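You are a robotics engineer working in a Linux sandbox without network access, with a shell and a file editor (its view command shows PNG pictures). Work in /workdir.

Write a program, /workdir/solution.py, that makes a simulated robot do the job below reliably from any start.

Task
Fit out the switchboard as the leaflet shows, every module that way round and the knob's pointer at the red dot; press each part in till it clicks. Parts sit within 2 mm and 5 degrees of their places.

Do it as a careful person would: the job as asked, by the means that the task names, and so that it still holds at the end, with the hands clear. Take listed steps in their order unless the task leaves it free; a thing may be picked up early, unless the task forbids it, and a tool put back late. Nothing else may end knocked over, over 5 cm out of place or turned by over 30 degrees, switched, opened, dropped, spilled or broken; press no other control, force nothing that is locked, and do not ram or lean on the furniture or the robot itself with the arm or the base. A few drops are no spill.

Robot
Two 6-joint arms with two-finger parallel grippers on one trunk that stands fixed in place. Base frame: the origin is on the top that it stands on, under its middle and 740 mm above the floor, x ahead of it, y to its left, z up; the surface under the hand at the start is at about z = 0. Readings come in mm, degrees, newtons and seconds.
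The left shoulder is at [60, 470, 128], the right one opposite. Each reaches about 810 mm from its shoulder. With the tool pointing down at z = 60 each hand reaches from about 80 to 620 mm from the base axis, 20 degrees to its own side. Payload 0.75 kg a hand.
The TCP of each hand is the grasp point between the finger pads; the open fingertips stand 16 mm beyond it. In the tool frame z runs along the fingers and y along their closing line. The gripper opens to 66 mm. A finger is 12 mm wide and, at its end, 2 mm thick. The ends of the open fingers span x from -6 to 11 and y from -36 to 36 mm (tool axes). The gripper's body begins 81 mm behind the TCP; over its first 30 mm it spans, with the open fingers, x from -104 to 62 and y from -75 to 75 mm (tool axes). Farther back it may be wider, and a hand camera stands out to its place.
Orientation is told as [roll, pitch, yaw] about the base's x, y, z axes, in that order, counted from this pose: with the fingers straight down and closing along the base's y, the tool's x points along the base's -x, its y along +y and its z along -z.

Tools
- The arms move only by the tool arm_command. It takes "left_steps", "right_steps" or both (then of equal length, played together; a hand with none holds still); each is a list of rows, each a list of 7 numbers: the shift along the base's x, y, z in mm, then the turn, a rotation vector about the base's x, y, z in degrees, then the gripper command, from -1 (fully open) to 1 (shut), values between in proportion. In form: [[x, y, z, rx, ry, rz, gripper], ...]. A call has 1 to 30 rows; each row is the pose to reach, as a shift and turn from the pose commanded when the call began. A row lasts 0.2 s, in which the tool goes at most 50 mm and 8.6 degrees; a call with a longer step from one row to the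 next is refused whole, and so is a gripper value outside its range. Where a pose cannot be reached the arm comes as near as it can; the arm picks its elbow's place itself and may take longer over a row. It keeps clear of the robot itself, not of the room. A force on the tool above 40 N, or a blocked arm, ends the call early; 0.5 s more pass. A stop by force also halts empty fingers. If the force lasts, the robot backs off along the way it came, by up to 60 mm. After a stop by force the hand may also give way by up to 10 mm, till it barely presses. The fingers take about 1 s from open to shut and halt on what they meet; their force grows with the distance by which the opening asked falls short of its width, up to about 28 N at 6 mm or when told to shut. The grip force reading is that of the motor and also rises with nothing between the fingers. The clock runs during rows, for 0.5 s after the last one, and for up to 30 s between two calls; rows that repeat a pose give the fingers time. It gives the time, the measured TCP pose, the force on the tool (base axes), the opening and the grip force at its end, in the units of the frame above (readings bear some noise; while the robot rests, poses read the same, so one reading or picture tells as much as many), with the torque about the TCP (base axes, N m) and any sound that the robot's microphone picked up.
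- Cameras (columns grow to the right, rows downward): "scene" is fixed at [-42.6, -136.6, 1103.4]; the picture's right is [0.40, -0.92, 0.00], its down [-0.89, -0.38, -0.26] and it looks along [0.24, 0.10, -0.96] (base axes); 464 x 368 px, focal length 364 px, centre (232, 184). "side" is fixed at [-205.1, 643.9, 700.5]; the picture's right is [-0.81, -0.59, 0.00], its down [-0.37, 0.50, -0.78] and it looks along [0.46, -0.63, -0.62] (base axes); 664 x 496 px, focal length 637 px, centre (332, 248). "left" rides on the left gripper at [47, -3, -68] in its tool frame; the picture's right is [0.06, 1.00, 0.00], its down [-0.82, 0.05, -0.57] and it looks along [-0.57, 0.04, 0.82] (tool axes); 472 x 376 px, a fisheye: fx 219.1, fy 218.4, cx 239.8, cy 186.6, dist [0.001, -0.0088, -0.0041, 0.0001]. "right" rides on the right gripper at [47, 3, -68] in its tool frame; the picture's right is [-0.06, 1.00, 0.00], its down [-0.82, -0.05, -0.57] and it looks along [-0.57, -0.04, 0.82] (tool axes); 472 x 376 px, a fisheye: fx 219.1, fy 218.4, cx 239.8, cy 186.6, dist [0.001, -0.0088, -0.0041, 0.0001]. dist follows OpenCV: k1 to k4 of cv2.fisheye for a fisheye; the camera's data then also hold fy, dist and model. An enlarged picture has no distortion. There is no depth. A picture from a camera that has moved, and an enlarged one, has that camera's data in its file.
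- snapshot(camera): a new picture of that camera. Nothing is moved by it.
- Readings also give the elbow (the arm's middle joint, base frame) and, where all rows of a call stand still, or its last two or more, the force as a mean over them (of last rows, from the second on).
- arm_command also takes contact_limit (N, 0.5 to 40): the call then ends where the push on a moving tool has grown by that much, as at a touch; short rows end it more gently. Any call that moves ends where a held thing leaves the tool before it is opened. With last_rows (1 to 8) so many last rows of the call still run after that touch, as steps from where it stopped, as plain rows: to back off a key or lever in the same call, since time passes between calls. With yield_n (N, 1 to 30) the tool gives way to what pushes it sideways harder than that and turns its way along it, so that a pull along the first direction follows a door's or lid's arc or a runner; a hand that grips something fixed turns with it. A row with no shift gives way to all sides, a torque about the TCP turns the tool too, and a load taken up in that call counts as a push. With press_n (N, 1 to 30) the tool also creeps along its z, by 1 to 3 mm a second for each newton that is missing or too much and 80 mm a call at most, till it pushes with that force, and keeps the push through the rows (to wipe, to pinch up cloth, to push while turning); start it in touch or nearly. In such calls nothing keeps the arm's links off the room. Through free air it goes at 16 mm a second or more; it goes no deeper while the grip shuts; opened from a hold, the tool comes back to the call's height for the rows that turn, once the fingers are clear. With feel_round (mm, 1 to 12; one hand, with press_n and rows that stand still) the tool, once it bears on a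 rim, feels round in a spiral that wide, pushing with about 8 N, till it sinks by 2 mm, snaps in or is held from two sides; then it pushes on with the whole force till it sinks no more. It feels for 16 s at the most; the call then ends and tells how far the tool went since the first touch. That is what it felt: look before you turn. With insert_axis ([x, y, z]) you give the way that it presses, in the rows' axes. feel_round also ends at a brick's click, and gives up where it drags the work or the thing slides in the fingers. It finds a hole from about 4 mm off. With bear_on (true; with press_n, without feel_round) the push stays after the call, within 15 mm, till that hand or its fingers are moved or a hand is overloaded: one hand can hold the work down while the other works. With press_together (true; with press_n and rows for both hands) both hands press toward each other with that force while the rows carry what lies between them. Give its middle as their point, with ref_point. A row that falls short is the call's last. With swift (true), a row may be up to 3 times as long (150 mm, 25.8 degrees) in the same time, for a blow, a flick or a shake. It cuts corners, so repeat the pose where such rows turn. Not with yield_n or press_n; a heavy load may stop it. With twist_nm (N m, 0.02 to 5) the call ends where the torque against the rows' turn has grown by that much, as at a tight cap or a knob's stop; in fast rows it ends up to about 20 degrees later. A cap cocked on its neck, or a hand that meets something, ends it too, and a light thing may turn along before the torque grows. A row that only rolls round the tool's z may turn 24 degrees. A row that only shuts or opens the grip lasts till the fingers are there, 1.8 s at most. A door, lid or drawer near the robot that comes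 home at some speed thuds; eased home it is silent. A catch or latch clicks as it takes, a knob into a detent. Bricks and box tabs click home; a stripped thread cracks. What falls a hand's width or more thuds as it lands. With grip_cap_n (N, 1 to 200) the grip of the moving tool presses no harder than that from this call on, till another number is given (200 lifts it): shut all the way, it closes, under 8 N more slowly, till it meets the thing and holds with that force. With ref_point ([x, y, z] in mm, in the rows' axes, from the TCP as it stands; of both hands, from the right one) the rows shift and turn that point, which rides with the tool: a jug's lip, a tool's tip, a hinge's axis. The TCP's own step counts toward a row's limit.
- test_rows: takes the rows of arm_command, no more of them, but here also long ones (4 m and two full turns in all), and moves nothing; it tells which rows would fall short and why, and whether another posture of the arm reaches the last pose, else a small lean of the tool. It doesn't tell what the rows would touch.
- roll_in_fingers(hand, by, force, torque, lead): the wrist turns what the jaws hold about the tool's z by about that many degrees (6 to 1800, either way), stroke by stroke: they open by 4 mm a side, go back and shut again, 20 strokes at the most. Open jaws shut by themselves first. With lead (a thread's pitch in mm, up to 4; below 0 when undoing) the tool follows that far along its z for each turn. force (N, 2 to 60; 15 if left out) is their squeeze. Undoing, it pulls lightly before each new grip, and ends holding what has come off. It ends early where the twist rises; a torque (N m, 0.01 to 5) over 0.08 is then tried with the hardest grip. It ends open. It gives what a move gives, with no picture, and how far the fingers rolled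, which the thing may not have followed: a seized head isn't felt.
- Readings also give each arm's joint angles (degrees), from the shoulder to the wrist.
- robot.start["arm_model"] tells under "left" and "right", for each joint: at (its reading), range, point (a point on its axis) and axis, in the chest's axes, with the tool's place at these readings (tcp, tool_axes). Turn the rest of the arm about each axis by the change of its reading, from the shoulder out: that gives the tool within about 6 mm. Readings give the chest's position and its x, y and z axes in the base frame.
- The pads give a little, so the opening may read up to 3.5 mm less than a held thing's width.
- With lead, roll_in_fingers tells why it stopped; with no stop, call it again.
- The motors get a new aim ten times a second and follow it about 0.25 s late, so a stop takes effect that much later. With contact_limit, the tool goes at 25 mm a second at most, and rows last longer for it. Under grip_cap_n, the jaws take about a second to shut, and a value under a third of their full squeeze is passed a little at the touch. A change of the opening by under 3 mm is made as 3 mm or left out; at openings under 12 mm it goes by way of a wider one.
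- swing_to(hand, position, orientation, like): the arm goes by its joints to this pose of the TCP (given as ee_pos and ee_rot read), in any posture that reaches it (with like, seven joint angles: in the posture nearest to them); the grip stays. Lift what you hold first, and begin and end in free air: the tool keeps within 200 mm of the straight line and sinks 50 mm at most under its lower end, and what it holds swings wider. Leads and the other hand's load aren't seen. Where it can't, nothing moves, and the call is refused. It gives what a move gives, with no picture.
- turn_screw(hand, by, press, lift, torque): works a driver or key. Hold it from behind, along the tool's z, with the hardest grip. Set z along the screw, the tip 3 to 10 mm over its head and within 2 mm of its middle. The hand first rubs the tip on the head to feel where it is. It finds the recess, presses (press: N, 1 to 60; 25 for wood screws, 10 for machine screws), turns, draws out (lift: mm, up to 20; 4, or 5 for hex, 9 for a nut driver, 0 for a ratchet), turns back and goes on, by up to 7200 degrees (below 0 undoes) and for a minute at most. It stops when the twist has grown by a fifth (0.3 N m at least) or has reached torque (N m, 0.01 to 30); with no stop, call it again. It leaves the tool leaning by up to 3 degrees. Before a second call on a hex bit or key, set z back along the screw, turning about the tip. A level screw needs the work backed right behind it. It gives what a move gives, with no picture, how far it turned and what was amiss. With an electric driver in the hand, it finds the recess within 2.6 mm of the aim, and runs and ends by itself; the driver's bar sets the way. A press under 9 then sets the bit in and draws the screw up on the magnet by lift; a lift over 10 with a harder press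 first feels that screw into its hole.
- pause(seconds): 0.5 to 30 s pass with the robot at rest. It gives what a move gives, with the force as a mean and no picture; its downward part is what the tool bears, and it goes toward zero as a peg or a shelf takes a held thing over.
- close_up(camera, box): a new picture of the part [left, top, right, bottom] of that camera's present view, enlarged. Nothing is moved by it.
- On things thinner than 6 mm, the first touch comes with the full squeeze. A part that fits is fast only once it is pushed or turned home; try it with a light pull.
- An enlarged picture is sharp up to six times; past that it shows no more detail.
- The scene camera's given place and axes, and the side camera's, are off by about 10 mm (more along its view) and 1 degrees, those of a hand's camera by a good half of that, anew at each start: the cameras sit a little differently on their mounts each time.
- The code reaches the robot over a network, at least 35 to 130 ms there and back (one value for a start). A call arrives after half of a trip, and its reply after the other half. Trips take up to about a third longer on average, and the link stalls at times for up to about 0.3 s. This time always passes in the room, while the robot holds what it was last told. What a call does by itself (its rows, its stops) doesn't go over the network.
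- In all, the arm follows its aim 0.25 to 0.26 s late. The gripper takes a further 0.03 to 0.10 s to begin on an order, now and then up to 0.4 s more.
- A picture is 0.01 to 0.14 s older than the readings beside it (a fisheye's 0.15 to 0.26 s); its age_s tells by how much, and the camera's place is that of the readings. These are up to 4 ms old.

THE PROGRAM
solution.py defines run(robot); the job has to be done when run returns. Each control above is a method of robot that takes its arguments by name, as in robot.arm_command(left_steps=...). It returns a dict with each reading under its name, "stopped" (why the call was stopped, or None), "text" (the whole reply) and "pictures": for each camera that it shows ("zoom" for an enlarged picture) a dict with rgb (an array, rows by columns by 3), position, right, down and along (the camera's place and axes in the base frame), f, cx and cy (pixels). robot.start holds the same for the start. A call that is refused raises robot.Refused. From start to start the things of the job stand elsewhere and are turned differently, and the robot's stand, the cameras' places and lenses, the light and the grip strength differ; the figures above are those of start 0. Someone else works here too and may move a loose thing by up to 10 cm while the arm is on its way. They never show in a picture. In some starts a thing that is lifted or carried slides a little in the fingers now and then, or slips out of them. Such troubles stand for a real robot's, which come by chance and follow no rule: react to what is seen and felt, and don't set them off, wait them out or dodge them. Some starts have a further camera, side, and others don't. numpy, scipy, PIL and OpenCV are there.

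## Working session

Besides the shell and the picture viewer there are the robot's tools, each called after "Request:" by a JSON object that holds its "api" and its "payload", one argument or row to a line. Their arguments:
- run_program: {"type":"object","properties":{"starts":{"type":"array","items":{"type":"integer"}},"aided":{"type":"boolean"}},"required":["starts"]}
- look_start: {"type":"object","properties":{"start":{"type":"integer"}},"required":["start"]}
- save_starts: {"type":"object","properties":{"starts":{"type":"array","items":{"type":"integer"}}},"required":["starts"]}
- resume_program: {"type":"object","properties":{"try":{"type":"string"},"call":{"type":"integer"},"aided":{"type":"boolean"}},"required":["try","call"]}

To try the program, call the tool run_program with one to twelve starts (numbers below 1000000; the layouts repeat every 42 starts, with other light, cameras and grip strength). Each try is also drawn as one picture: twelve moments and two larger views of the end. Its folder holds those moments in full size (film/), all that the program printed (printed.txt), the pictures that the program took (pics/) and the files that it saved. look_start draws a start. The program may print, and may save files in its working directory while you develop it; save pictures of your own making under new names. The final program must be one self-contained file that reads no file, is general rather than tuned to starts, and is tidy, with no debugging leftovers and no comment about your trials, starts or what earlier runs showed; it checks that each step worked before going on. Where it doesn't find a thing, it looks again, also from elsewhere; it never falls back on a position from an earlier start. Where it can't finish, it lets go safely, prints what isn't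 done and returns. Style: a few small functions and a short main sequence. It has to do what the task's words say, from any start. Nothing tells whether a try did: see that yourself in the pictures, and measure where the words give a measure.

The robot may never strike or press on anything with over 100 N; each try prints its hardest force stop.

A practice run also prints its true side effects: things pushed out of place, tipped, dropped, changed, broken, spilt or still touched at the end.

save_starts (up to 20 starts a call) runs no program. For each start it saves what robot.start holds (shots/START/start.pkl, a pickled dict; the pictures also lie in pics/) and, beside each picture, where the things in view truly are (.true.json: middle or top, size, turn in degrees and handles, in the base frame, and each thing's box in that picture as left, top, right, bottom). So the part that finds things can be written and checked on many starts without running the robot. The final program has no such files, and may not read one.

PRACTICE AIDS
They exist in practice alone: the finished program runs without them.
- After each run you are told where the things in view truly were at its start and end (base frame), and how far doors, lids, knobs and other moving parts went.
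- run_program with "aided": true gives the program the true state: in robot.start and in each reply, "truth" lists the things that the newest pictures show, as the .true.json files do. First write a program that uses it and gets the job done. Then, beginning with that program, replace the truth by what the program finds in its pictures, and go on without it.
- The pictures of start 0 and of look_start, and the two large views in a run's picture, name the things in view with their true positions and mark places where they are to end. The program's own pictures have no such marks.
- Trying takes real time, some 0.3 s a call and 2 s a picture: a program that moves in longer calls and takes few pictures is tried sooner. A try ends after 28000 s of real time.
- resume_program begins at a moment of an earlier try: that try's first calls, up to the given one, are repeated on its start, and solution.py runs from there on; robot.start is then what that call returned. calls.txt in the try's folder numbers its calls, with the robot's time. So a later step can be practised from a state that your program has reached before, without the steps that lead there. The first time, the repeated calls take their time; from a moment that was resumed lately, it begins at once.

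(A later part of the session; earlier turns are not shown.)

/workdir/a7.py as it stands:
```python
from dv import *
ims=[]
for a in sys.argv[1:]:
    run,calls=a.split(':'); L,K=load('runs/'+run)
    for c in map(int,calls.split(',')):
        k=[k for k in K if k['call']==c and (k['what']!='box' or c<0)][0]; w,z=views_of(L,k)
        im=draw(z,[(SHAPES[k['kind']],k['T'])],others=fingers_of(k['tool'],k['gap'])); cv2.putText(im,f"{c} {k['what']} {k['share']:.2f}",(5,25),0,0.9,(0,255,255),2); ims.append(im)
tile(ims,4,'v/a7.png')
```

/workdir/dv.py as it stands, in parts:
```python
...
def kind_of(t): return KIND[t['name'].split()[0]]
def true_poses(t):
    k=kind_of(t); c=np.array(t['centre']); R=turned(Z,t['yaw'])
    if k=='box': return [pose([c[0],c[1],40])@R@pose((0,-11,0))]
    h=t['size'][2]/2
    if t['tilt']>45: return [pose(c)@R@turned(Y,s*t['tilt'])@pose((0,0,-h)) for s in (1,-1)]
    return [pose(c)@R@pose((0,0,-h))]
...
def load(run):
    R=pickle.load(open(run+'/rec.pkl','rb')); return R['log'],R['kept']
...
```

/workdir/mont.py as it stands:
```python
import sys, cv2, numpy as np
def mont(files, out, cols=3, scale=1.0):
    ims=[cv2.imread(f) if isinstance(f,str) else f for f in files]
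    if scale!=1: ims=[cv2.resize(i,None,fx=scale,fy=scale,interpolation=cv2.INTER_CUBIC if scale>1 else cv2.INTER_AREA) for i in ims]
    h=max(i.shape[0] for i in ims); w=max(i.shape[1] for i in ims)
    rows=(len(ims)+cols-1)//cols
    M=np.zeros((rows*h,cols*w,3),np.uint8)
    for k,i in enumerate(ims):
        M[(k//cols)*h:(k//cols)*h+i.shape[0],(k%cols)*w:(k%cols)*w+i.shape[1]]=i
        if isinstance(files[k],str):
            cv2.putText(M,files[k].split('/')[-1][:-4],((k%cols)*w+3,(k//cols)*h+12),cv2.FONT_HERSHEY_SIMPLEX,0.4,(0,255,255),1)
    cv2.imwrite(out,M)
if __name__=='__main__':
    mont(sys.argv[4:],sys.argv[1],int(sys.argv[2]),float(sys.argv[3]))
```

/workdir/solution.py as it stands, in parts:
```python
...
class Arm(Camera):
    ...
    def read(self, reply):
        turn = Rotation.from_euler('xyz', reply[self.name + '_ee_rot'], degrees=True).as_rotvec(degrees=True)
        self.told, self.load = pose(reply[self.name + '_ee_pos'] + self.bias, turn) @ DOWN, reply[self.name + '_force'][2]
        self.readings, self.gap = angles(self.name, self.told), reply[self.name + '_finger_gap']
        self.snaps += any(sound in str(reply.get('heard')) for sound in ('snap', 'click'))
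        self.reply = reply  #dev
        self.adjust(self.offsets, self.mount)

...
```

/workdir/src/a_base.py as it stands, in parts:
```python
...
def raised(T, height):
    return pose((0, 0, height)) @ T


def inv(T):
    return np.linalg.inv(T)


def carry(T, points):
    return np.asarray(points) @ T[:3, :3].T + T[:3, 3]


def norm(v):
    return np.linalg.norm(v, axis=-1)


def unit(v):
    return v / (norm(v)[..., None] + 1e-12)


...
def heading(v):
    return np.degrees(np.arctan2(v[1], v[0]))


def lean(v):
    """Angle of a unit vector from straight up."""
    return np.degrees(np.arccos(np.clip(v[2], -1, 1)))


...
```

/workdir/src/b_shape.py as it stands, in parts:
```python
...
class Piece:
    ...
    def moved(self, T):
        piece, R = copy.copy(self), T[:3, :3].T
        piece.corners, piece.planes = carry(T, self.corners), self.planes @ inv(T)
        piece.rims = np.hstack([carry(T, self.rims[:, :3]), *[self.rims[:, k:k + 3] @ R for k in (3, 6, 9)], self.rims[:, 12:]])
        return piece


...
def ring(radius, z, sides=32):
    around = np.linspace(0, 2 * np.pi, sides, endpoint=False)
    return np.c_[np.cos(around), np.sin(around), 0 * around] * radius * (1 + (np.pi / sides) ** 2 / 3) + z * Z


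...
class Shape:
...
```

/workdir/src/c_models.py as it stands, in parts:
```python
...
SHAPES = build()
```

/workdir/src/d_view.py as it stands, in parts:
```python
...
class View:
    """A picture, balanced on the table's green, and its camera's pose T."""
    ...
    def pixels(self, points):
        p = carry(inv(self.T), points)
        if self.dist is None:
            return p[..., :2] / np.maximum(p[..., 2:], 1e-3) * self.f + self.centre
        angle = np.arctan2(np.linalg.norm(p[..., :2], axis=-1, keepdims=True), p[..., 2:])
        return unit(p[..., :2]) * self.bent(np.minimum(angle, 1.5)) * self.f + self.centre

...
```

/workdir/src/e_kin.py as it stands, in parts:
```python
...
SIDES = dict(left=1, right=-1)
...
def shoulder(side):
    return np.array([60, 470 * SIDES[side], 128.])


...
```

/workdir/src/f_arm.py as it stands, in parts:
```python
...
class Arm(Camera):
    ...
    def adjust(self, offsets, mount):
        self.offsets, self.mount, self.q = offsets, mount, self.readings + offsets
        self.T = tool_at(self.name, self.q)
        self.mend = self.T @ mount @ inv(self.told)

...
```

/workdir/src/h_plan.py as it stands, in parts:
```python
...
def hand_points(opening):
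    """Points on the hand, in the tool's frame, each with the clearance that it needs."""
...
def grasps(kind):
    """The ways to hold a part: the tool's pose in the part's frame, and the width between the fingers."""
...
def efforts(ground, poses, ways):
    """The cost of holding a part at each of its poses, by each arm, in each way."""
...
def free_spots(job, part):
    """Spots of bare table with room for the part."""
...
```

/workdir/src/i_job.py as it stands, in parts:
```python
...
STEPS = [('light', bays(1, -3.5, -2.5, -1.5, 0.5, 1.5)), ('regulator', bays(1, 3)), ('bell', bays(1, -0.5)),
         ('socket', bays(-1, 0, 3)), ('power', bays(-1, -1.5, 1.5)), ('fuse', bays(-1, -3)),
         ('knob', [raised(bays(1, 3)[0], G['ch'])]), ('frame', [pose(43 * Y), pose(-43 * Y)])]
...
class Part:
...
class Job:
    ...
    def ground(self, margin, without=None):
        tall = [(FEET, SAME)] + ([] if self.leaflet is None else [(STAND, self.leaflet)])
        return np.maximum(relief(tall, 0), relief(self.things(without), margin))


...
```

```bash
cd /workdir; ls runs/017_start42 | head -20; cat > replay.py <<'EOF'
"""replay.py run : run the recorded program against its recorded replies; pickle the job's state at each MISS"""
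import sys, pickle, cv2, numpy as np, os, copy
run=sys.argv[1]; L=pickle.load(open(f'runs/{run}/rec.pkl','rb'))['log']
src=open(f'runs/{run}/solution.py' if os.path.exists(f'runs/{run}/solution.py') else 'solution.py').read().split('# ---- dev only')[0]
N={}; exec(src,N); states=[]; J=[None]
class End(Exception): pass
class R:
    start=L[0][2]; i=0
    class Refused(Exception): pass
    def __getattr__(s,name):
        def call(**kw):
            R.i+=1
            if R.i>=len(L) or R.i>int(sys.argv[2]): raise End()
            n,k,r=L[R.i]
            if n!=name: print('diverged at',R.i,n,name); raise End()
            r=dict(r); r['pictures']={c:{**p,'rgb':cv2.imdecode(p['rgb'],1)} for c,p in r['pictures'].items()}; return r
        return call
def snap(why):
    j=J[0]; states.append(dict(call=R.i,why=why,box=j.box,leaflet=j.leaflet,bare=j.bare.copy(),parts=[(p.kind,p.T) for p in j.parts],todo=list(j.todo),mend=j.scene.mend,
      arms=[dict(q=a.q,T=a.T,offsets=a.offsets,mount=a.mount,hold=a.hold,part=a.part and a.part.kind,gap=a.gap) for a in j.arms]))
def note(*a):
    if a[0] in('MISS','FITTED'): snap(' '.join(map(str,a)))
N['note']=note; N['keep']=lambda **k:None
init=N['Job'].__init__
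def init2(s,r): init(s,r); J[0]=s
N['Job'].__init__=init2
try: N['run'](R())
except End: pass
pickle.dump(states,open(f'runs/{run}/states.pkl','wb')); print(run,[(s['call'],s['why'][:14]) for s in states if 'MISS' in s['why']])
EOF
(python3 replay.py 017_start42 591; python3 replay.py 017_start51 495;python3 replay.py 017_start48 400) & (python3 replay.py 017_start43 284;  python3 replay.py 017_start46 244; python3 replay.py 017_start60 820); wait
```

```text
calls.txt
film
film.png
notes.txt
pics
printed.txt
rec.pkl
solution.py
017_start42 [(590, 'MISS no way to')]
017_start51 [(158, 'MISS it is not'), (494, 'MISS no way to')]
017_start43 [(149, 'MISS no way to'), (155, 'MISS no way to'), (176, 'MISS no way to'), (182, 'MISS no way to'), (237, 'MISS no way to'), (243, 'MISS no way to'), (263, 'MISS no way to'), (269, 'MISS no way to'), (276, 'MISS it is not'), (283, 'MISS no way to')]
017_start48 [(380, 'MISS it is ano'), (399, 'MISS no way to')]
017_start46 [(121, 'MISS no way to'), (126, 'MISS no way to'), (132, 'MISS it is not'), (160, 'MISS no way to'), (175, 'MISS it has sl'), (243, 'MISS no way to')]
017_start60 [(263, 'MISS it is not'), (643, 'MISS it is not'), (761, 'MISS it is not'), (819, 'MISS no way to')]
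```

```bash
cd /workdir; cat >> dv.py <<'EOF'
class Fake:
    def __init__(s,st): s.start=st
def state(run,call):
    L,K=load('runs/'+run); S=[s for s in pickle.load(open(f'runs/{run}/states.pkl','rb')) if s['call']==call][-1]
    job=Job(Fake(L[0][2])); job.box,job.leaflet,job.bare,job.todo=S['box'],S['leaflet'],S['bare'],S['todo']; job.parts=[Part(k,T) for k,T in S['parts']]; job.scene.mend=S['mend']
    for k,p in [(k,p) for k,ps in STEPS for p in ps]:
        if not any(np.allclose(p,q) for _,q in job.todo): job.board=Shape(*job.board.pieces,*[x.moved(p) for x in SHAPES[k].pieces])
    for a,s in zip(job.arms,S['arms']): a.q,a.T,a.offsets,a.mount,a.hold,a.gap=s['q'],s['T'],s['offsets'],s['mount'],s['hold'],s['gap']
    return job,L,K
def truth_at(L,call):
    th={}
    for n,k,r in L[:call+1]:
        if n=='start' or k.get('camera')=='scene' and n=='snapshot': th=r.get('truth') or th
    return th
EOF
cat > a16.py <<'EOF'
from dv import *
for a in sys.argv[1:]:
    run,call=a.split(':'); job,L,K=state(run,int(call)); kind,place=job.todo[0]; print('==',a,kind,'box',job.box[:2,3].round(),'true',[t['centre'] for t in truth_at(L,int(call)) if kind_of(t)=='box'])
    for p in job.parts:
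        if p.kind!=kind: continue
        ways=grasps(p.kind); g=job.ground(3,p); m=carry(p.T,SHAPES[kind].middle); c=efforts(g,[p.T,raised(job.box@place,6)],ways)
        t=min(truth_at(L,int(call)),key=lambda t:norm(t['centre']-m))
        print(' ',m.round(),'lean',round(lean(p.T[:3,2])),'true',t['centre'],t['tilt'],'start ok',np.isfinite(c[0]).sum(),'finish ok',np.isfinite(c[1]).sum(),'spots',len(free_spots(job,p)),'dist base',min(norm(m[:2]-shoulder(s)[:2]) for s in SIDES).round())
EOF
python3 a16.py 017_start42:590 017_start51:494 017_start43:149 017_start43:283 017_start48:399 017_start46:121 017_start46:243 017_start60:819
```

```text
== 017_start42:590 power box [190. -40.] true [[201.0, -34.0, 20.0]]
  [ 166. -382.   13.] lean 1 true [168.0, -383.0, 15.0] 0 start ok 0 finish ok 22 spots 132 dist base 138.0
== 017_start51:494 power box [318.  -9.] true [[329.0, -12.0, 20.0]]
  [ 149. -335.    6.] lean 85 true [153.0, -337.0, 10.0] 84 start ok 0 finish ok 33 spots 121 dist base 162.0
  [ 94. 333.   8.] lean 84 true [93.0, 331.0, 10.0] 84 start ok 0 finish ok 33 spots 120 dist base 141.0
== 017_start43:149 light box [ 275. -137.] true [[291.0, -135.0, 20.0]]
  [ 165. -380.    8.] lean 84 true [172.0, -379.0, 10.0] 84 start ok 1 finish ok 35 spots 105 dist base 139.0
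  [ 247. -370.   11.] lean 84 true [254.0, -369.0, 10.0] 84 start ok 35 finish ok 35 spots 104 dist base 212.0
  [472. -47.   5.] lean 84 true [476.0, -47.0, 10.0] 84 start ok 0 finish ok 35 spots 105 dist base 591.0
== 017_start43:283 light box [ 275. -137.] true [[291.0, -135.0, 20.0]]
  [472. -47.   5.] lean 84 true [476.0, -47.0, 10.0] 84 start ok 0 finish ok 34 spots 108 dist base 591.0
  [ 471. -155.   10.] lean 1 true [476.0, -153.0, 15.0] 0 start ok 26 finish ok 34 spots 112 dist base 518.0
== 017_start48:399 regulator box [379.  -9.] true [[368.0, -9.0, 20.0]]
  [-18. -29.  19.] lean 180 true [26.0, -156.0, 15.0] 0 start ok 0 finish ok 32 spots 101 dist base 448.0
== 017_start46:121 light box [354. -67.] true [[352.0, -57.0, 20.0]]
  [81. 99.  8.] lean 83 true [83.0, 97.0, 10.0] 84 start ok 12 finish ok 32 spots 87 dist base 371.0
  [ 289. -421.    9.] lean 84 true [290.0, -418.0, 10.0] 84 start ok 38 finish ok 32 spots 89 dist base 234.0
  [ 229. -251.    7.] lean 85 true [233.0, -249.0, 10.0] 84 start ok 13 finish ok 32 spots 87 dist base 277.0
  [292. 138.   4.] lean 84 true [294.0, 140.0, 10.0] 84 start ok 0 finish ok 32 spots 88 dist base 405.0
== 017_start46:243 light box [354. -67.] true [[352.0, -57.0, 20.0]]
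  [ 289. -421.    9.] lean 84 true [290.0, -418.0, 10.0] 84 start ok 38 finish ok 72 spots 88 dist base 234.0
  [292. 138.   4.] lean 84 true [294.0, 140.0, 10.0] 84 start ok 0 finish ok 72 spots 87 dist base 405.0
  [ 150. -174.   11.] lean 84 true [174.0, -251.0, 10.0] 84 start ok 89 finish ok 72 spots 94 dist base 309.0
== 017_start60:819 power box [295. -50.] true [[305.0, -51.0, 20.0]]
  [ 178. -408.    9.] lean 84 true [179.0, -412.0, 10.0] 84 start ok 0 finish ok 32 spots 140 dist base 133.0
```

```bash
cd /workdir; cat > a17.py <<'EOF'
from dv import *
ims=[]
for s in (0,5):
    st=pickle.load(open(f'shots/{s}/start.pkl','rb'))
    if 'side' not in st['pictures']: continue
    v=View(st['pictures']['side']); im=cv2.resize(np.clip(v.rgb[...,::-1]*1.6,0,255).astype('u1'),None,fx=2,fy=2,interpolation=cv2.INTER_CUBIC)
    for y in (470,-470):
      for r,z,c in ((105,0,(255,0,255)),(105,50,(0,255,255)),(105,100,(0,255,0))):
        for u in v.pixels(ring(r,z,48)+[60,y,0]): cv2.circle(im,tuple((u*2+.5).round().astype(int)),1,c,-1)
    ims.append(im)
cv2.imwrite('v/a17.png',ims[0])
EOF
python3 a17.py
```

```text
(no output)
```

View /workdir/v/a17.png

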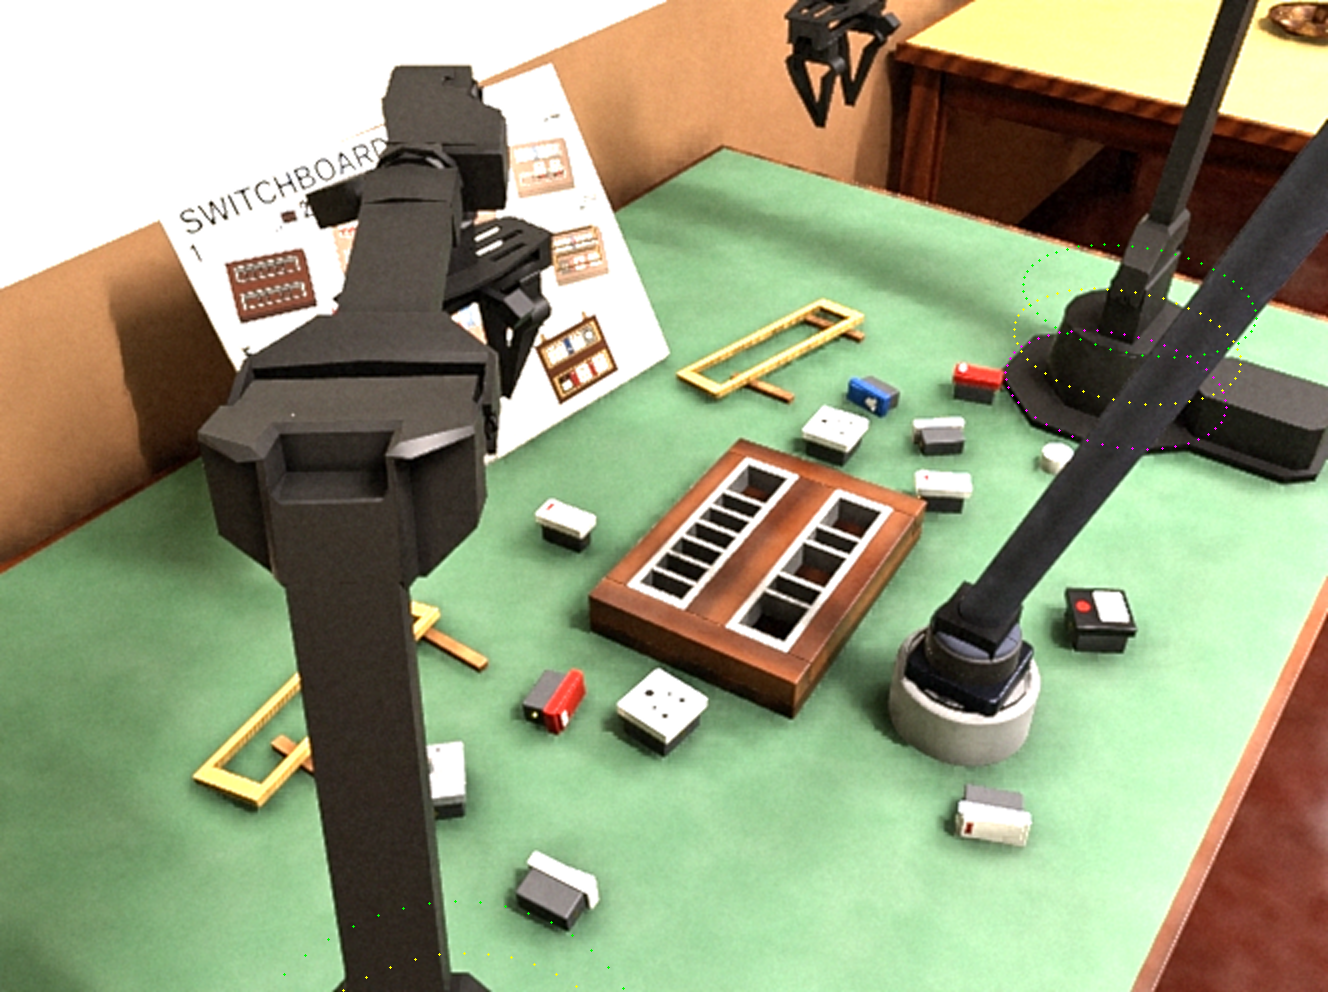

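```bash
cd /workdir; cat > a18.py <<'EOF'
from dv import *
from scipy.optimize import least_squares
D=pickle.load(open('reach.pkl','rb'))
B=[d for d in D if d[3]==1 and 'body' in d[4] and not d[1]]; F=[d for d in D if d[3]==0 and not d[1]]
print(len(B),len(F)); print(set(d[4][:90] for d in B[:3]))
def mirror(d):
    return d[2]
rows=[]
for d in B:
    T=d[2]; s=shoulder(d[0])*[1,1,0]; rad=unit((T[:3,3]-s)*[1,1,0]); r=norm((T[:3,3]-s)[:2])
    rows.append((T[2,3],r,np.degrees(np.arcsin(-T[:3,2]@rad)),lean(-T[:3,2]),np.degrees(np.arctan2(T[:3,1]@rad,-T[:3,0]@rad*-1)),heading(rad)*SIDES[d[0]]))
rows=np.array(rows); print('z r lean_out lean ang_of_toolx_from_radial bearing')
m=(rows[:,0]<45)&(rows[:,1]<150); o=np.argsort(rows[m,1]); print(rows[m][o].round().astype(int)[:60].tolist())
EOF
python3 a18.py
```

```text
1011 26
{"the arm would meet the robot's body"}
z r lean_out lean ang_of_toolx_from_radial bearing
[[18, 112, 49, 50, 166, -15], [18, 114, 28, 28, 179, -75], [18, 115, 30, 31, -174, -41], [18, 117, 30, 30, -177, -56], [18, 117, 49, 50, -170, -126], [18, 119, 40, 41, -169, -31], [18, 121, 38, 40, 156, -66], [18, 123, 30, 32, 160, -82], [35, 123, 15, 15, 177, -14], [18, 123, 39, 40, 168, -56], [18, 123, 45, 47, 160, 4], [18, 123, 29, 29, 166, -33], [18, 123, 46, 48, -159, -106], [35, 124, 7, 7, -169, -52], [35, 124, 16, 16, -180, 1], [18, 124, 29, 29, -166, -1], [35, 125, 35, 35, -178, -97], [35, 126, 31, 33, -156, -66], [18, 126, 20, 20, 173, -21], [35, 127, 24, 25, 169, -32], [18, 127, 45, 48, -152, -28], [18, 128, 14, 15, 158, -54], [18, 128, 33, 36, 156, -82], [18, 128, 37, 45, -141, -45], [18, 129, 31, 32, 161, -62], [18, 129, 17, 18, 163, 27], [18, 129, 31, 33, 162, 7], [18, 130, 14, 14, -169, -72], [18, 130, 36, 38, 158, -53], [35, 130, 31, 32, -165, 3], [35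, 130, 28, 29, -160, -106], [18, 131, 18, 19, 164, -95], [35, 131, 0, 0, 171, -96], [18, 131, 29, 34, -145, -45], [18, 131, 23, 26, 149, -108], [35, 131, 15, 15, -167, -88], [18, 132, 20, 21, 172, -129], [18, 132, 0, 0, -176, -87], [18, 132, 0, 0, 172, -56], [18, 133, 11, 12, -162, 18], [18, 133, 33, 37, 150, -43], [35, 133, 1, 1, 178, -103], [35, 133, 28, 29, -162, -64], [18, 134, 13, 13, -162, -73], [18, 134, 38, 44, 143, -34], [35, 135, 20, 22, -156, -114], [18, 136, 20, 25, 37, -118], [35, 136, 25, 28, -152, -7], [18, 136, 30, 45, -126, -97], [35, 136, 15, 16, 28, -118], [18, 136, 18, 22, -142, -101], [18, 136, 0, 0, 179, 26], [35, 137, 0, 0, -177, -28], [35, 137, 39, 41, -158, -107], [35, 137, 26, 32, -141, -78], [18, 137, 35, 39, 153, -125], [18, 138, 0, 0, 176, 29], [35, 138, 19, 23, 145, -49], [35, 138, 0, 0, -179, 9], [35, 139, 25, 27, 155, -35]]
```

```bash
cd /workdir; cat > a19.py <<'EOF'
from dv import *
from scipy.optimize import least_squares
D=pickle.load(open('reach.pkl','rb'))
B=[d for d in D if d[3]==1 and 'body' in d[4] and not d[1]]
T=np.array([d[2] for d in B]); S=np.array([shoulder(d[0])*[1,1,0] for d in B]); sg=np.array([SIDES[d[0]] for d in B])
rad=unit((T[:,:3,3]-S)*[1,1,0]); bearing=np.degrees(np.arctan2(rad[:,1]*sg,rad[:,0])); keep_=bearing>-115
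T,S=T[keep_],S[keep_]
def cyl(r,z,R,H): 
    a,b=r-R,z-H; return np.hypot(np.maximum(a,0),np.maximum(b,0))+np.minimum(np.maximum(a,b),0)
def run(op,x0,cam=None):
    P=hand_points(op)
    if cam is not None: P=P[~((P[:,0]>=30)&(P[:,2]==-58))]; P=np.r_[P,[(x,y,cam,8) for x in (30,59) for y in (-12,0,12)]]
    w=P[:,:3]@T[:,:3,:3].swapaxes(1,2)+(T[:,:3,3]-S)[:,None]; r=np.hypot(w[...,0],w[...,1]); z=w[...,2]-P[:,3]
    f=lambda x: np.min([cyl(r,z,*x[k:k+2]) for k in range(0,len(x),2)],0).min(1)
    x=least_squares(lambda x:np.r_[f(x),(x-x0)/30],x0,loss='soft_l1',f_scale=2).x
    print(op,cam,x.round(),np.percentile(f(x),[1,5,25,50,75,95,99]).round(1)); return f(x)
for op in (66,40):
  for cam in (None,-70,-81):
    run(op,np.array([115,40,80,100,40,200.]),cam); run(op,np.array([115,80,100,100,40,200.]),cam); run(op,np.array([120,20,110,50,90,80,70,110,40,200.]),cam)
EOF
python3 a19.py
```

```text
66 None [123.  64.  58. 123.  20. 185.] [-18.6  -9.3  -2.   -0.2   2.5   9.2  13.1]
66 None [118.  79.  58. 123.  20. 185.] [-14.1 -10.6  -3.4   0.    2.8   6.5   9.1]
66 None [120.  20. 123.  63.  79.  92.  58. 123.  14. 202.] [-18.9  -9.5  -2.2  -0.1   2.2   9.3  14. ]
66 -70 [123.  64.  60. 123.  20. 185.] [-18.6  -9.5  -2.   -0.3   2.6   9.5  13.4]
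66 -70 [118.  80. 104.  89.  28. 186.] [-13.4  -9.6  -3.5   0.1   2.5   6.9  16.2]
66 -70 [120.  20. 120.  63. 117.  80.  59. 123.  21. 185.] [-15.1  -9.   -2.6  -0.    2.4   6.1   8.9]
66 -81 [124.  63.  60. 123.  20. 185.] [-19.1  -9.7  -2.3  -0.2   2.2   9.6  14.3]
66 -81 [117.  80. 110.  91.  28. 186.] [-12.8  -9.2  -2.6  -0.1   2.4   7.1  15.5]
66 -81 [119.  20. 119.  63. 115.  86.  59. 123.  21. 185.] [-14.9  -9.   -2.5  -0.1   2.5   6.5   9.2]
40 None [120.  84. 101. 109.  38. 164.] [-22.5 -15.8  -4.9  -0.4   4.3  10.2  14.9]
40 None [118.  88. 100. 109.  33. 185.] [-22.  -17.3  -4.8   0.1   3.9  11.2  15.3]
40 None [120.  20. 131.  63. 108.  89.  75. 123.  26. 185.] [-25.  -18.5  -4.4  -0.1   2.3   9.8  13.1]
40 -70 [120.  85. 101. 107.  39. 165.] [-20.7 -13.1  -4.8  -0.3   4.2  10.2  15.9]
40 -70 [121.  84. 101. 107.  33. 185.] [-20.6 -13.3  -4.9  -0.1   4.    9.8  15.5]
40 -70 [120.  20. 130.  63. 110.  90.  65. 123.  28. 179.] [-24.6 -14.2  -4.2  -0.1   2.5  10.6  13.9]
40 -81 [118.  90. 100. 108.  38. 164.] [-17.2 -11.7  -3.9  -0.1   3.4  11.5  16. ]
40 -81 [118.  90. 100. 108.  33. 185.] [-17.1 -12.4  -3.9   0.    3.4  11.4  15.4]
40 -81 [120.  20. 130.  63. 111.  91.  65. 123.  26. 185.] [-23.9 -13.2  -3.4  -0.1   2.6  10.8  14.5]
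```

```bash
cd /workdir; sed -n '/^ 37[0-9] FITTED/,/^ 405/p' runs/017_start48/notes.txt | cut -c1-150 | head -30; echo; sed -n '/^ 5[12][0-9] FITTED/,/^ 652/p' runs/017_start45/notes.txt | cut -c1-150 | grep -v "^ ... *box" | head -70; python3 - <<'EOF'
import pickle
L=pickle.load(open('/workdir/runs/017_start45/rec.pkl','rb'))['log']
for i in (651,652): t=L[i][2]['text']; print(t[t.index('left_joint'):][:110], t[t.index('out of reach')-12:][:400])
EOF
```

```text
 373 FITTED light 1 518.00
 373   route regulator left cost 1.40 0.00 lean 0.00 direct
 377   poor fuse 0.34
 377   inspect regulator 0.55 [ 14.96  -4.77  29.9   48.16 -80.34 -70.58]
 377   route regulator left cost 2.70 6.40 lean 49.00 [150. 138.   0.]
 380   poor regulator 0.50
 380   inspect fuse 0.58 [ -32.7     4.12   -3.77   24.29  116.35 -119.67]
 380 MISS it is another part
 384 box [378.32  -8.08  39.56] 86.42 0.99
 398   lump [-45   6] fuse [-47.  28.  20.] 84 60 0.49
 399   lump [-36 -36] regulator [-18. -29.  39.] 180 -56 0.53
 399 MISS no way to bring it
 403 box [378.32  -8.08  39.54] 86.42 0.99
 405   lump [ 6 42] fuse [10. 17. 30.] 180 -31 0.44

 515 FITTED light 1 716.70
 515   route regulator left cost 1.00 6.70 lean 0.00 [189.  21.   0.]
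 520   inspect regulator 0.71 [-3.5  -3.46  3.8   0.41 -1.34 -0.37]
 520   route regulator left cost 0.10 6.70 lean 0.00 [189.  21.   0.]
 523   down [-0.54  0.36 -0.71 -0.07 -0.22 -0.25]
 524   gap 43.80 45.14
 528   hold 0.78 [ 0.49 -0.63 -0.2  -0.4   0.48 -0.39]
 531   put [-1.   -0.31 -0.38 -0.2   0.05  0.01] [0.4, -2.7, 9.9]
 533   route regulator right cost 1.20 2.30 lean 14.00 direct
 537   inspect fuse 0.61 [-0.42  0.38 -0.   -0.6   0.89 89.93]
 537 MISS it is another part
 543   frame 403 [ 881.82 -365.43    5.85] 0.08
 545   frame 451 [ 882.59 -365.05    5.95] 0.08
 551   lump [-36  -6] fuse [-48.  17.  22.] 84 167 0.34
 552   lump [-42  51] fuse [-46.  29.  19.] 84 161 0.35
 559   lump [-42  66] fuse [-35.  31.  20.] 84 134 0.26
 583 MISS not found
 588   frame 1199 [490.83 268.49   5.25] 0.99
 589   frame 1897 [ 439.58 -321.64    5.5 ] 0.98
 590   lump [213 132] socket [210. 129.  -3.] 1 -163 0.97
 591   lump [ 309 -225] socket [ 307. -226.   -7.] 1 0 1.00
 592   lump [192  24] regulator [190.  23.  -5.] 1 180 0.96
 593   lump [ 345 -330] bell [ 344. -329.   -4.] 1 0 0.95
 594   lump [ 192 -381] power [ 177. -385.    7.] 84 -69 0.83
 595   lump [  75 -276] fuse [  72. -271.   -0.] 0 80 0.78
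 596   lump [ 318 -417] knob [ 322. -419.   -4.] 1 170 0.93
 597   lump [195 210] power [176. 222.   9.] 84 -110 0.90
 598   lump [ 246 -591] fuse [ 226. -585.   30.] 180 72 0.50
 599   lump [ 12 270] fuse [  0. 244.  30.] 180 -2 0.53
 599   route regulator right cost 2.20 2.30 lean 14.00 direct
 602   inspect fuse 0.63 [-2.24 -2.    5.15  0.12  0.28 90.2 ]
 602 MISS it is another part
 608   frame 400 [ 883.01 -364.38    6.01] 0.08
 610   frame 453 [ 881.96 -365.57    5.88] 0.08
 625   lump [ 12 -18] fuse [ 7. -0. 20.] 84 -150 0.24
 638   lump [-36 -15] fuse [-35. -13.  20.] 84 153 0.38
 639   lump [-36  63] regulator [-13.  25.  20.] 84 -64 0.38
 651    STOP left [-12.66 148.59 146.47] None 58.70
 651 MISS stopped on the way
 652    STOP left [-12.57 147.99 147.77] None 58.70
left_joint angles: [106.2, 7.6, 0.0, 98.0, -5.2, 90.6, -12.5]
left_elbow: [32.1, 375.0, 417.9]
left hand out o ]
left hand out of reach, approached as far as the arm can: row 7 (row 7: the arm would meet the robot's body; short by 23.0 mm and 1.0 degrees)
right_ee_pos: [330.3, -563.2, 227.7]
right_ee_rot: [-1.6, 0.7, -16.2]
right_force: [-2.0, 1.3, 0.4]
right_wrist_torque: [0.0, 0.07, -0.05]
right_finger_gap: 59.0
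right_gripper_force: 0.0
right_joint angles: [-17.9, -13.4, 0.0, 104.7, -1.6, 89.5, -1.8]
rig
left_joint angles: [106.1, 7.5, 0.0, 97.7, -5.1, 90.8, -12.5]
left_elbow: [33.0, 374.9, 418.1]
left hand out o ]
left hand out of reach, approached as far as the arm can: row 1 (row 1: the arm would meet the robot's body; short by 16.0 mm and 1.0 degrees)
right_ee_pos: [330.3, -563.2, 227.6]
right_ee_rot: [-1.6, 0.7, -16.2]
right_force: [-1.2, 0.5, 0.9]
right_wrist_torque: [0.0, 0.06, -0.01]
right_finger_gap: 59.0
right_gripper_force: 0.1
right_joint angles: [-17.9, -13.4, 0.0, 104.7, -1.6, 89.5, -1.8]
rig
```

```bash
cd /workdir; python3 a7.py 017_start48:377,380 017_start45:520,537,602 017_start43:276 017_start46:132 017_start51:158
```

```text
(no output)
```

View /workdir/v/a7.png

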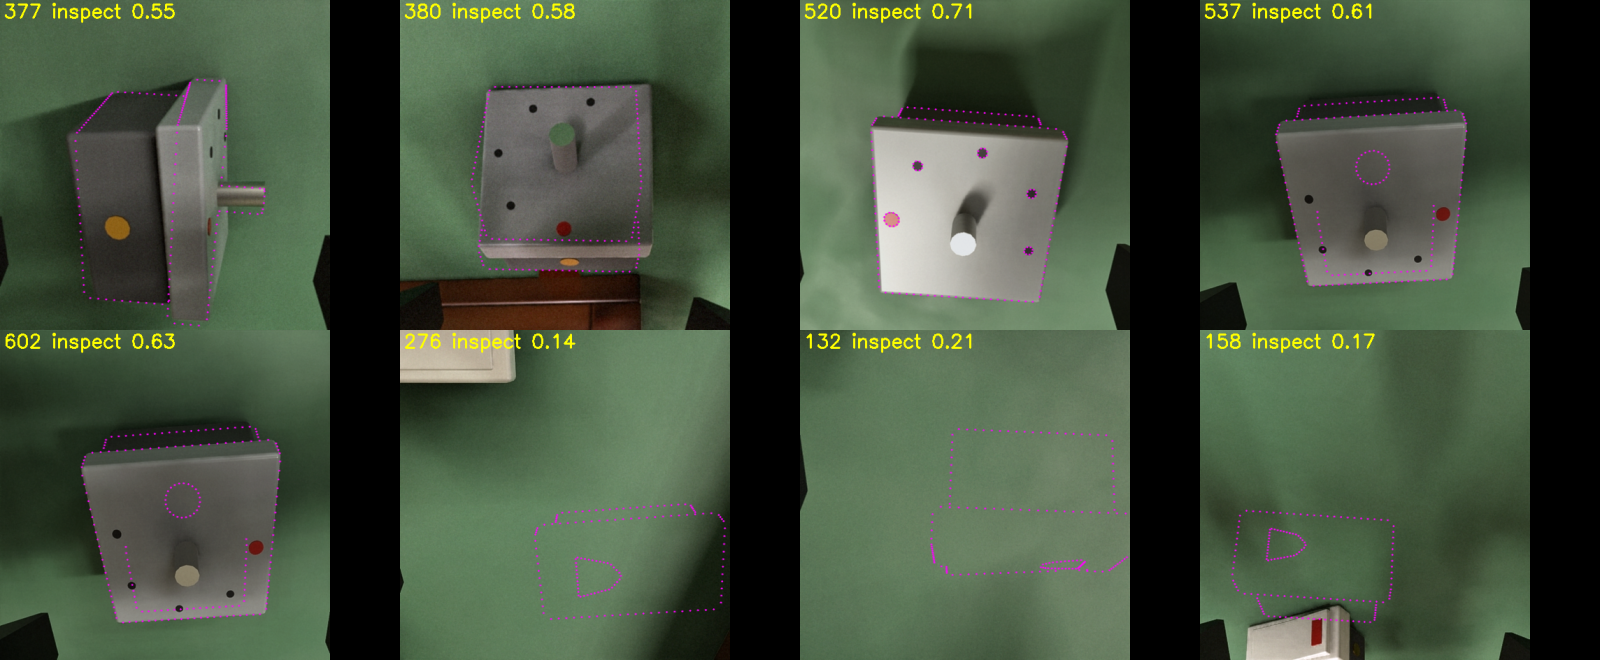

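```bash
cd /workdir; cat > a20.py <<'EOF'
# report things whose true place changed while they were not in a hand
from dv import *
for run in sys.argv[1:]:
    L,K=load('runs/'+run); known=[]; print('==',run)
    for i,(n,k,r) in enumerate(L):
        tr=r.get('truth') or []
        for t in tr:
            c=np.array(t['centre']); same=[q for q in known if q['name']==t['name']]
            near=[q for q in same if norm(q['c']-c)<2.5 and abs(q['tilt']-t['tilt'])<4]
            if near: near[0]['c']=c; near[0]['last']=i; continue
            tcp=[np.array(r[s+'_ee_pos']) for s in SIDES] if 'left_ee_pos' in r else []
            if c[2]>30: continue
            known.append(dict(name=t['name'],c=c,tilt=t['tilt'],last=i))
            if i>45:
                grips=[j for j in range(i) if L[j][0]=='arm_command' and any(norm(np.array(L[j][2][s+'_ee_pos'])-c)<40 and L[j][2][s+'_gripper_force']>5 for s in SIDES)]
                if not grips or i-grips[-1]>40: print(i,kind_of(t),c,t['tilt'],'earlier',[(q['c'].tolist(),q['tilt'],q['last']) for q in same if norm(q['c']-c)<125])
EOF
python3 a20.py 017_start{42,43,45,46,47,48,51,60}
```

```text
== 017_start42
64 light [345. 100.  19.] 0 earlier [([351.0, 18.0, 15.0], 0, 64)]
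130 light [ 70. 175.  21.] 1 earlier []
276 light [ 151. -214.   15.] 82 earlier [([117.0, -209.0, 15.0], 0, 229), ([158.0, -288.0, 10.0], 84, 270)]
381 bell [345. -96.  18.] 1 earlier []
525 power [187. 137.  19.] 1 earlier [([240.0, 170.0, 11.0], 84, 519)]
527 box [201. -39.  20.] 0 earlier [([201.0, -34.0, 20.0], 0, 526)]
== 017_start43
63 light [114.  60.  14.] 83 earlier [([78.0, 114.0, 10.0], 84, 57)]
77 socket [207.  55.  15.] 3 earlier [([209.0, 62.0, 15.0], 0, 76)]
173 light [ 429. -134.   17.] 0 earlier [([476.0, -47.0, 10.0], 84, 173)]
199 light [ 231. -331.   15.] 83 earlier [([171.0, -379.0, 11.0], 84, 193), ([253.0, -370.0, 10.0], 84, 166)]
260 light [ 427. -134.   17.] 1 earlier [([476.0, -47.0, 10.0], 84, 259), ([429.0, -133.0, 15.0], 0, 209)]
274 light [ 476. -153.   15.] 0 earlier [([476.0, -47.0, 10.0], 84, 273), ([427.0, -133.0, 15.0], 0, 273), ([427.0, -134.0, 17.0], 1, 260)]
== 017_start45
66 light [113. 177.  16.] 83 earlier [([74.0, 234.0, 10.0], 84, 59)]
83 light [190.  20.  17.] 0 earlier [([90.0, 13.0, 10.0], 84, 82)]
136 light [306.  96.  14.] 82 earlier [([375.0, 95.0, 10.0], 84, 130)]
154 light [190.  20.  18.] 0 earlier [([90.0, 13.0, 10.0], 84, 153), ([189.0, 20.0, 15.0], 0, 95)]
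213 light [149.  21.  15.] 84 earlier [([90.0, 14.0, 11.0], 84, 207), ([190.0, 21.0, 15.0], 0, 168), ([190.0, 20.0, 18.0], 0, 154)]
231 light [188. -98.  20.] 1 earlier [([122.0, -161.0, 10.0], 84, 231), ([190.0, 21.0, 15.0], 0, 168), ([190.0, 20.0, 18.0], 0, 154), ([150.0, 20.0, 10.0], 83, 225)]
268 light [ 182. -130.   10.] 84 earlier [([122.0, -161.0, 10.0], 84, 267), ([159.0, -227.0, 10.0], 84, 267), ([188.0, -98.0, 20.0], 1, 231), ([188.0, -99.0, 15.0], 1, 241)]
347 light [ 161. -229.   11.] 84 earlier [([122.0, -161.0, 10.0], 84, 267), ([159.0, -227.0, 10.0], 84, 346), ([181.0, -130.0, 11.0], 84, 287), ([191.0, -138.0, 19.0], 0, 293), ([187.0, -137.0, 15.0], 1, 303)]
354 light [191. -98.  19.] 2 earlier [([122.0, -161.0, 10.0], 84, 267), ([190.0, 21.0, 15.0], 0, 168), ([190.0, 20.0, 18.0], 0, 154), ([188.0, -98.0, 20.0], 1, 231), ([188.0, -99.0, 15.0], 1, 241), ([181.0, -130.0, 11.0], 84, 287), ([191.0, -138.0, 19.0], 0, 293), ([187.0, -137.0, 15.0], 1, 303)]
530 regulator [190.  20.  23.] 1 earlier []
== 017_start46
63 light [229.  98.  15.] 83 earlier [([294.0, 140.0, 10.0], 84, 63)]
80 light [192.  20.  19.] 0 earlier [([229.0, 98.0, 15.0], 83, 63), ([229.0, 99.0, 10.0], 83, 74)]
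130 light [110.  14.  10.] 84 earlier [([83.0, 97.0, 10.0], 84, 129), ([192.0, 20.0, 19.0], 0, 80), ([190.0, 20.0, 15.0], 1, 92)]
199 light [ 153. -175.   14.] 84 earlier [([233.0, -249.0, 11.0], 84, 173), ([174.0, -251.0, 10.0], 84, 193)]
264 light [ 190. -135.   18.] 0 earlier [([233.0, -249.0, 11.0], 84, 173), ([174.0, -251.0, 10.0], 84, 193), ([153.0, -175.0, 14.0], 84, 199), ([151.0, -175.0, 10.0], 84, 258)]
289 light [ 269. -252.   19.] 0 earlier [([233.0, -249.0, 11.0], 84, 173), ([174.0, -251.0, 10.0], 84, 193)]
== 017_start47
65 light [192. -21.  17.] 1 earlier [([240.0, -126.0, 10.0], 84, 65)]
123 light [346. 292.  20.] 1 earlier [([382.0, 202.0, 11.0], 84, 117)]
181 light [151. 215.  20.] 1 earlier [([102.0, 185.0, 11.0], 84, 58), ([195.0, 160.0, 10.0], 84, 175)]
238 light [190. -18.  18.] 1 earlier [([240.0, -125.0, 10.0], 84, 231), ([192.0, -21.0, 17.0], 1, 65), ([192.0, -19.0, 15.0], 1, 78)]
361 bell [190. -20.  16.] 0 earlier []
415 socket [151. 100.  18.] 0 earlier []
516 power [152.  60.  18.] 1 earlier []
569 power [ 110. -175.   18.] 1 earlier [([63.0, -200.0, 10.0], 84, 563)]
653 knob [189. -57.  11.] 1 earlier []
== 017_start48
69 light [152. 139.  15.] 82 earlier [([168.0, 207.0, 10.0], 84, 68)]
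81 regulator [212.  99.  22.] 78 earlier [([218.0, 100.0, 20.0], 0, 80)]
87 light [228.  19.  18.] 1 earlier []
141 light [112. 174.  22.] 1 earlier [([49.0, 227.0, 10.0], 84, 63), ([167.0, 207.0, 10.0], 84, 135), ([152.0, 139.0, 15.0], 82, 69), ([151.0, 140.0, 10.0], 83, 80), ([151.0, 140.0, 11.0], 88, 81)]
198 light [227. -21.  20.] 6 earlier [([220.0, -127.0, 15.0], 0, 198), ([228.0, 19.0, 18.0], 1, 87), ([229.0, 18.0, 15.0], 1, 97)]
332 light [ 226. -174.   20.] 1 earlier [([219.0, -126.0, 15.0], 0, 278), ([181.0, -218.0, 11.0], 84, 326)]
== 017_start51
98 light [189. 100.  15.] 83 earlier [([118.0, 150.0, 10.0], 84, 92)]
156 light [ 76. 102.  10.] 84 earlier [([118.0, 150.0, 10.0], 84, 92), ([1.0, 129.0, 10.0], 84, 155), ([189.0, 100.0, 15.0], 83, 98), ([190.0, 99.0, 11.0], 83, 109), ([188.0, 97.0, 19.0], 0, 116), ([189.0, 97.0, 15.0], 1, 127)]
== 017_start60
66 light [306. 137.  19.] 1 earlier [([183.0, 155.0, 10.0], 84, 65)]
137 light [267. 137.  19.] 1 earlier [([183.0, 155.0, 11.0], 84, 131), ([306.0, 137.0, 19.0], 1, 66), ([307.0, 135.0, 15.0], 1, 77)]
191 light [343. 135.  16.] 83 earlier [([306.0, 137.0, 19.0], 1, 66), ([307.0, 135.0, 15.0], 1, 77), ([267.0, 137.0, 19.0], 1, 137), ([268.0, 135.0, 15.0], 1, 148)]
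204 regulator [351. 218.  20.] 0 earlier [([352.0, 215.0, 20.0], 0, 203)]
329 light [ 265. -255.   15.] 79 earlier [([211.0, -239.0, 10.0], 84, 323), ([271.0, -360.0, 10.0], 84, 328)]
333 socket [ 337. -302.   15.] 0 earlier [([338.0, -235.0, 15.0], 0, 332)]
340 socket [ 337. -301.   16.] 5 earlier [([338.0, -235.0, 15.0], 0, 332), ([337.0, -301.0, 16.0], 0, 339)]
341 socket [ 344. -293.   24.] 29 earlier [([338.0, -235.0, 15.0], 0, 332), ([337.0, -301.0, 16.0], 0, 339), ([337.0, -301.0, 16.0], 5, 340)]
342 socket [ 349. -296.   15.] 0 earlier [([338.0, -235.0, 15.0], 0, 332), ([337.0, -301.0, 16.0], 0, 339), ([337.0, -301.0, 16.0], 5, 340), ([344.0, -293.0, 24.0], 29, 341)]
484 regulator [148. -56.  24.] 0 earlier []
543 bell [ 461. -174.   17.] 0 earlier []
707 power [307. 137.  21.] 0 earlier []
```

```bash
cd /workdir; cat > a21.py <<'EOF'
from dv import *
for run,call,kind,xy in (('017_start48',81,'regulator',(218,100)),('017_start43',77,'socket',(209,62)),('017_start60',204,'regulator',(352,215)),('017_start60',341,'socket',(337,-301))):
    L,K=load('runs/'+run); k=[k for k in K if k['call']<call and 'tool' in k][-1]; side=k['side']
    S=pickle.load(open(f'runs/{run}/states.pkl','rb'))[0]; job=Job(Fake(L[0][2])); arm=job.arms[side=='right']; a=S['arms'][side=='right']; arm.adjust(a['offsets'],a['mount'])
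    t=[t for t in L[0][2]['truth']+sum([L[c][2].get('truth') or [] for c in range(call-12,call)],[]) if kind_of(t)==kind and norm(np.array(t['centre'][:2])-xy)<3][0]; P=true_poses(t)[0]
    print('==',run,call,k['what'],'est-true',[(carry(k['T'],SHAPES[k['kind']].middle)-x['centre']).round(1) for x in L[k['call']][2]['truth'] if norm(carry(k['T'],SHAPES[k['kind']].middle)-x['centre'])<15])
    for c in range(call-3,call+2):
        if L[c][0]!='arm_command': continue
        arm.read(L[c][2]); top=carry(inv(arm.T)@P,np.vstack([p.corners for p in SHAPES[kind].pieces[1:2]+SHAPES[kind].pieces[-1:]]))
        top=top[np.argsort(top[:,2]*0-carry(arm.T,top)[:,2])]
        cap=carry(inv(arm.T)@P,[(x,y,29) for x in(-22,22) for y in (-22,22)]+[(0,0,40)]*(kind=='regulator'))
        print(c,arm.T[:3,3].round(),'lean',round(lean(-arm.T[:3,2])),'xdown',arm.T[2,0].round(2),'gap',arm.gap,'F',L[c][2][side+'_force'],'cap in tool',cap.round().astype(int).tolist())
EOF
python3 a21.py
```

```text
== 017_start48 81 inspect est-true [array([-1.4, -0.7, -1.4])]
78 [149. 122.  25.] lean 42 xdown 0.67 gap 58.6 F [0.4, -7.4, 17.0] cap in tool [[5, 52, 1], [-4, 95, -6], [-26, 40, -28], [-36, 83, -35], [-8, 68, -25]]
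79 [150. 122.  24.] lean 42 xdown 0.67 gap 58.2 F [-2.6, -4.0, 25.6] cap in tool [[5, 52, 1], [-4, 94, -6], [-26, 40, -28], [-35, 83, -35], [-8, 68, -25]]
80 [150. 122.  24.] lean 42 xdown 0.67 gap 58.2 F [-2.2, -8.7, 35.1] cap in tool [[5, 52, 1], [-4, 94, -7], [-26, 40, -28], [-35, 82, -35], [-8, 67, -26]]
81 [149. 124.  13.] lean 43 xdown 0.68 gap 44.2 F [-0.1, -4.8, 18.8] cap in tool [[15, 52, -10], [8, 94, -17], [-17, 41, -39], [-24, 84, -46], [3, 68, -36]]
82 [148. 129.  36.] lean 44 xdown 0.69 gap 44.2 F [0.2, 1.5, -5.7] cap in tool [[0, 54, 3], [-4, 97, -6], [-32, 46, -27], [-35, 89, -35], [-10, 70, -24]]
== 017_start43 77 inspect est-true [array([-1.7, -0.3,  0.5])]
74 [127.  51.  21.] lean 49 xdown -0.76 gap 58.8 F [-1.6, -7.2, 6.7] cap in tool [[55, -34, -77], [27, -21, -45], [46, -76, -67], [18, -63, -35]]
75 [127.  53.  20.] lean 49 xdown -0.75 gap 58.8 F [-1.0, -3.0, 6.9] cap in tool [[55, -32, -77], [28, -19, -46], [47, -74, -67], [19, -61, -36]]
76 [127.  53.  20.] lean 49 xdown -0.76 gap 58.6 F [1.1, 3.6, 7.2] cap in tool [[55, -32, -77], [27, -19, -46], [46, -74, -67], [19, -61, -35]]
77 [129.  54.  20.] lean 50 xdown -0.76 gap 43.9 F [0.8, 1.3, 8.2] cap in tool [[53, -32, -77], [26, -18, -45], [45, -74, -66], [17, -60, -34]]
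78 [128.  51.  57.] lean 49 xdown -0.76 gap 43.9 F [-0.9, -2.2, -5.6] cap in tool [[81, -35, -52], [54, -21, -20], [71, -77, -42], [44, -63, -10]]
== 017_start60 204 inspect est-true [array([ 1.3,  2.1, -0.8])]
201 [360. 141.  22.] lean 43 xdown -0.68 gap 58.4 F [-4.6, 1.3, 14.6] cap in tool [[29, -41, -35], [-3, -53, -7], [37, -83, -43], [6, -95, -15], [10, -68, -33]]
202 [360. 141.  22.] lean 43 xdown -0.68 gap 58.4 F [8.1, -8.8, 23.9] cap in tool [[28, -41, -36], [-3, -53, -7], [37, -83, -44], [6, -95, -15], [10, -68, -33]]
203 [359. 144.  18.] lean 42 xdown -0.68 gap 43.6 F [5.4, -4.8, 18.0] cap in tool [[25, -38, -38], [-7, -50, -9], [33, -81, -45], [2, -92, -16], [6, -65, -35]]
204 [354. 154.  44.] lean 42 xdown -0.67 gap 43.6 F [1.1, 0.1, -5.6] cap in tool [[42, -29, -17], [10, -39, 12], [50, -71, -23], [19, -81, 6], [23, -55, -13]]
205 [317. 140. 105.] lean 42 xdown 0.66 gap 43.6 F [-9.8, 9.0, -1.1] cap in tool [[-87, 72, 15], [-57, 58, 43], [-73, 114, 21], [-43, 99, 50], [-57, 85, 24]]
== 017_start60 341 inspect est-true [array([2.4, 3.5, 1.8])]
338 [ 284. -251.   25.] lean 42 xdown 0.67 gap 58.8 F [1.1, -0.2, 11.1] cap in tool [[-59, -56, -60], [-32, -81, -35], [-41, -20, -43], [-14, -45, -19]]
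339 [ 283. -251.   24.] lean 42 xdown 0.67 gap 58.8 F [-0.8, 2.2, 17.4] cap in tool [[-60, -56, -60], [-33, -81, -36], [-41, -20, -44], [-14, -45, -19]]
340 [ 284. -250.   24.] lean 42 xdown 0.67 gap 58.8 F [-9.2, -2.0, 22.5] cap in tool [[-59, -57, -60], [-32, -82, -36], [-40, -21, -43], [-14, -46, -19]]
341 [ 287. -250.   19.] lean 41 xdown 0.66 gap 43.6 F [-8.0, -4.3, 11.7] cap in tool [[-53, -58, -61], [-25, -83, -37], [-35, -22, -45], [-7, -46, -21]]
342 [ 287. -251.   52.] lean 42 xdown 0.66 gap 43.6 F [-0.6, -1.0, -7.0] cap in tool [[-72, -61, -36], [-44, -84, -11], [-55, -23, -20], [-27, -46, 5]]
```

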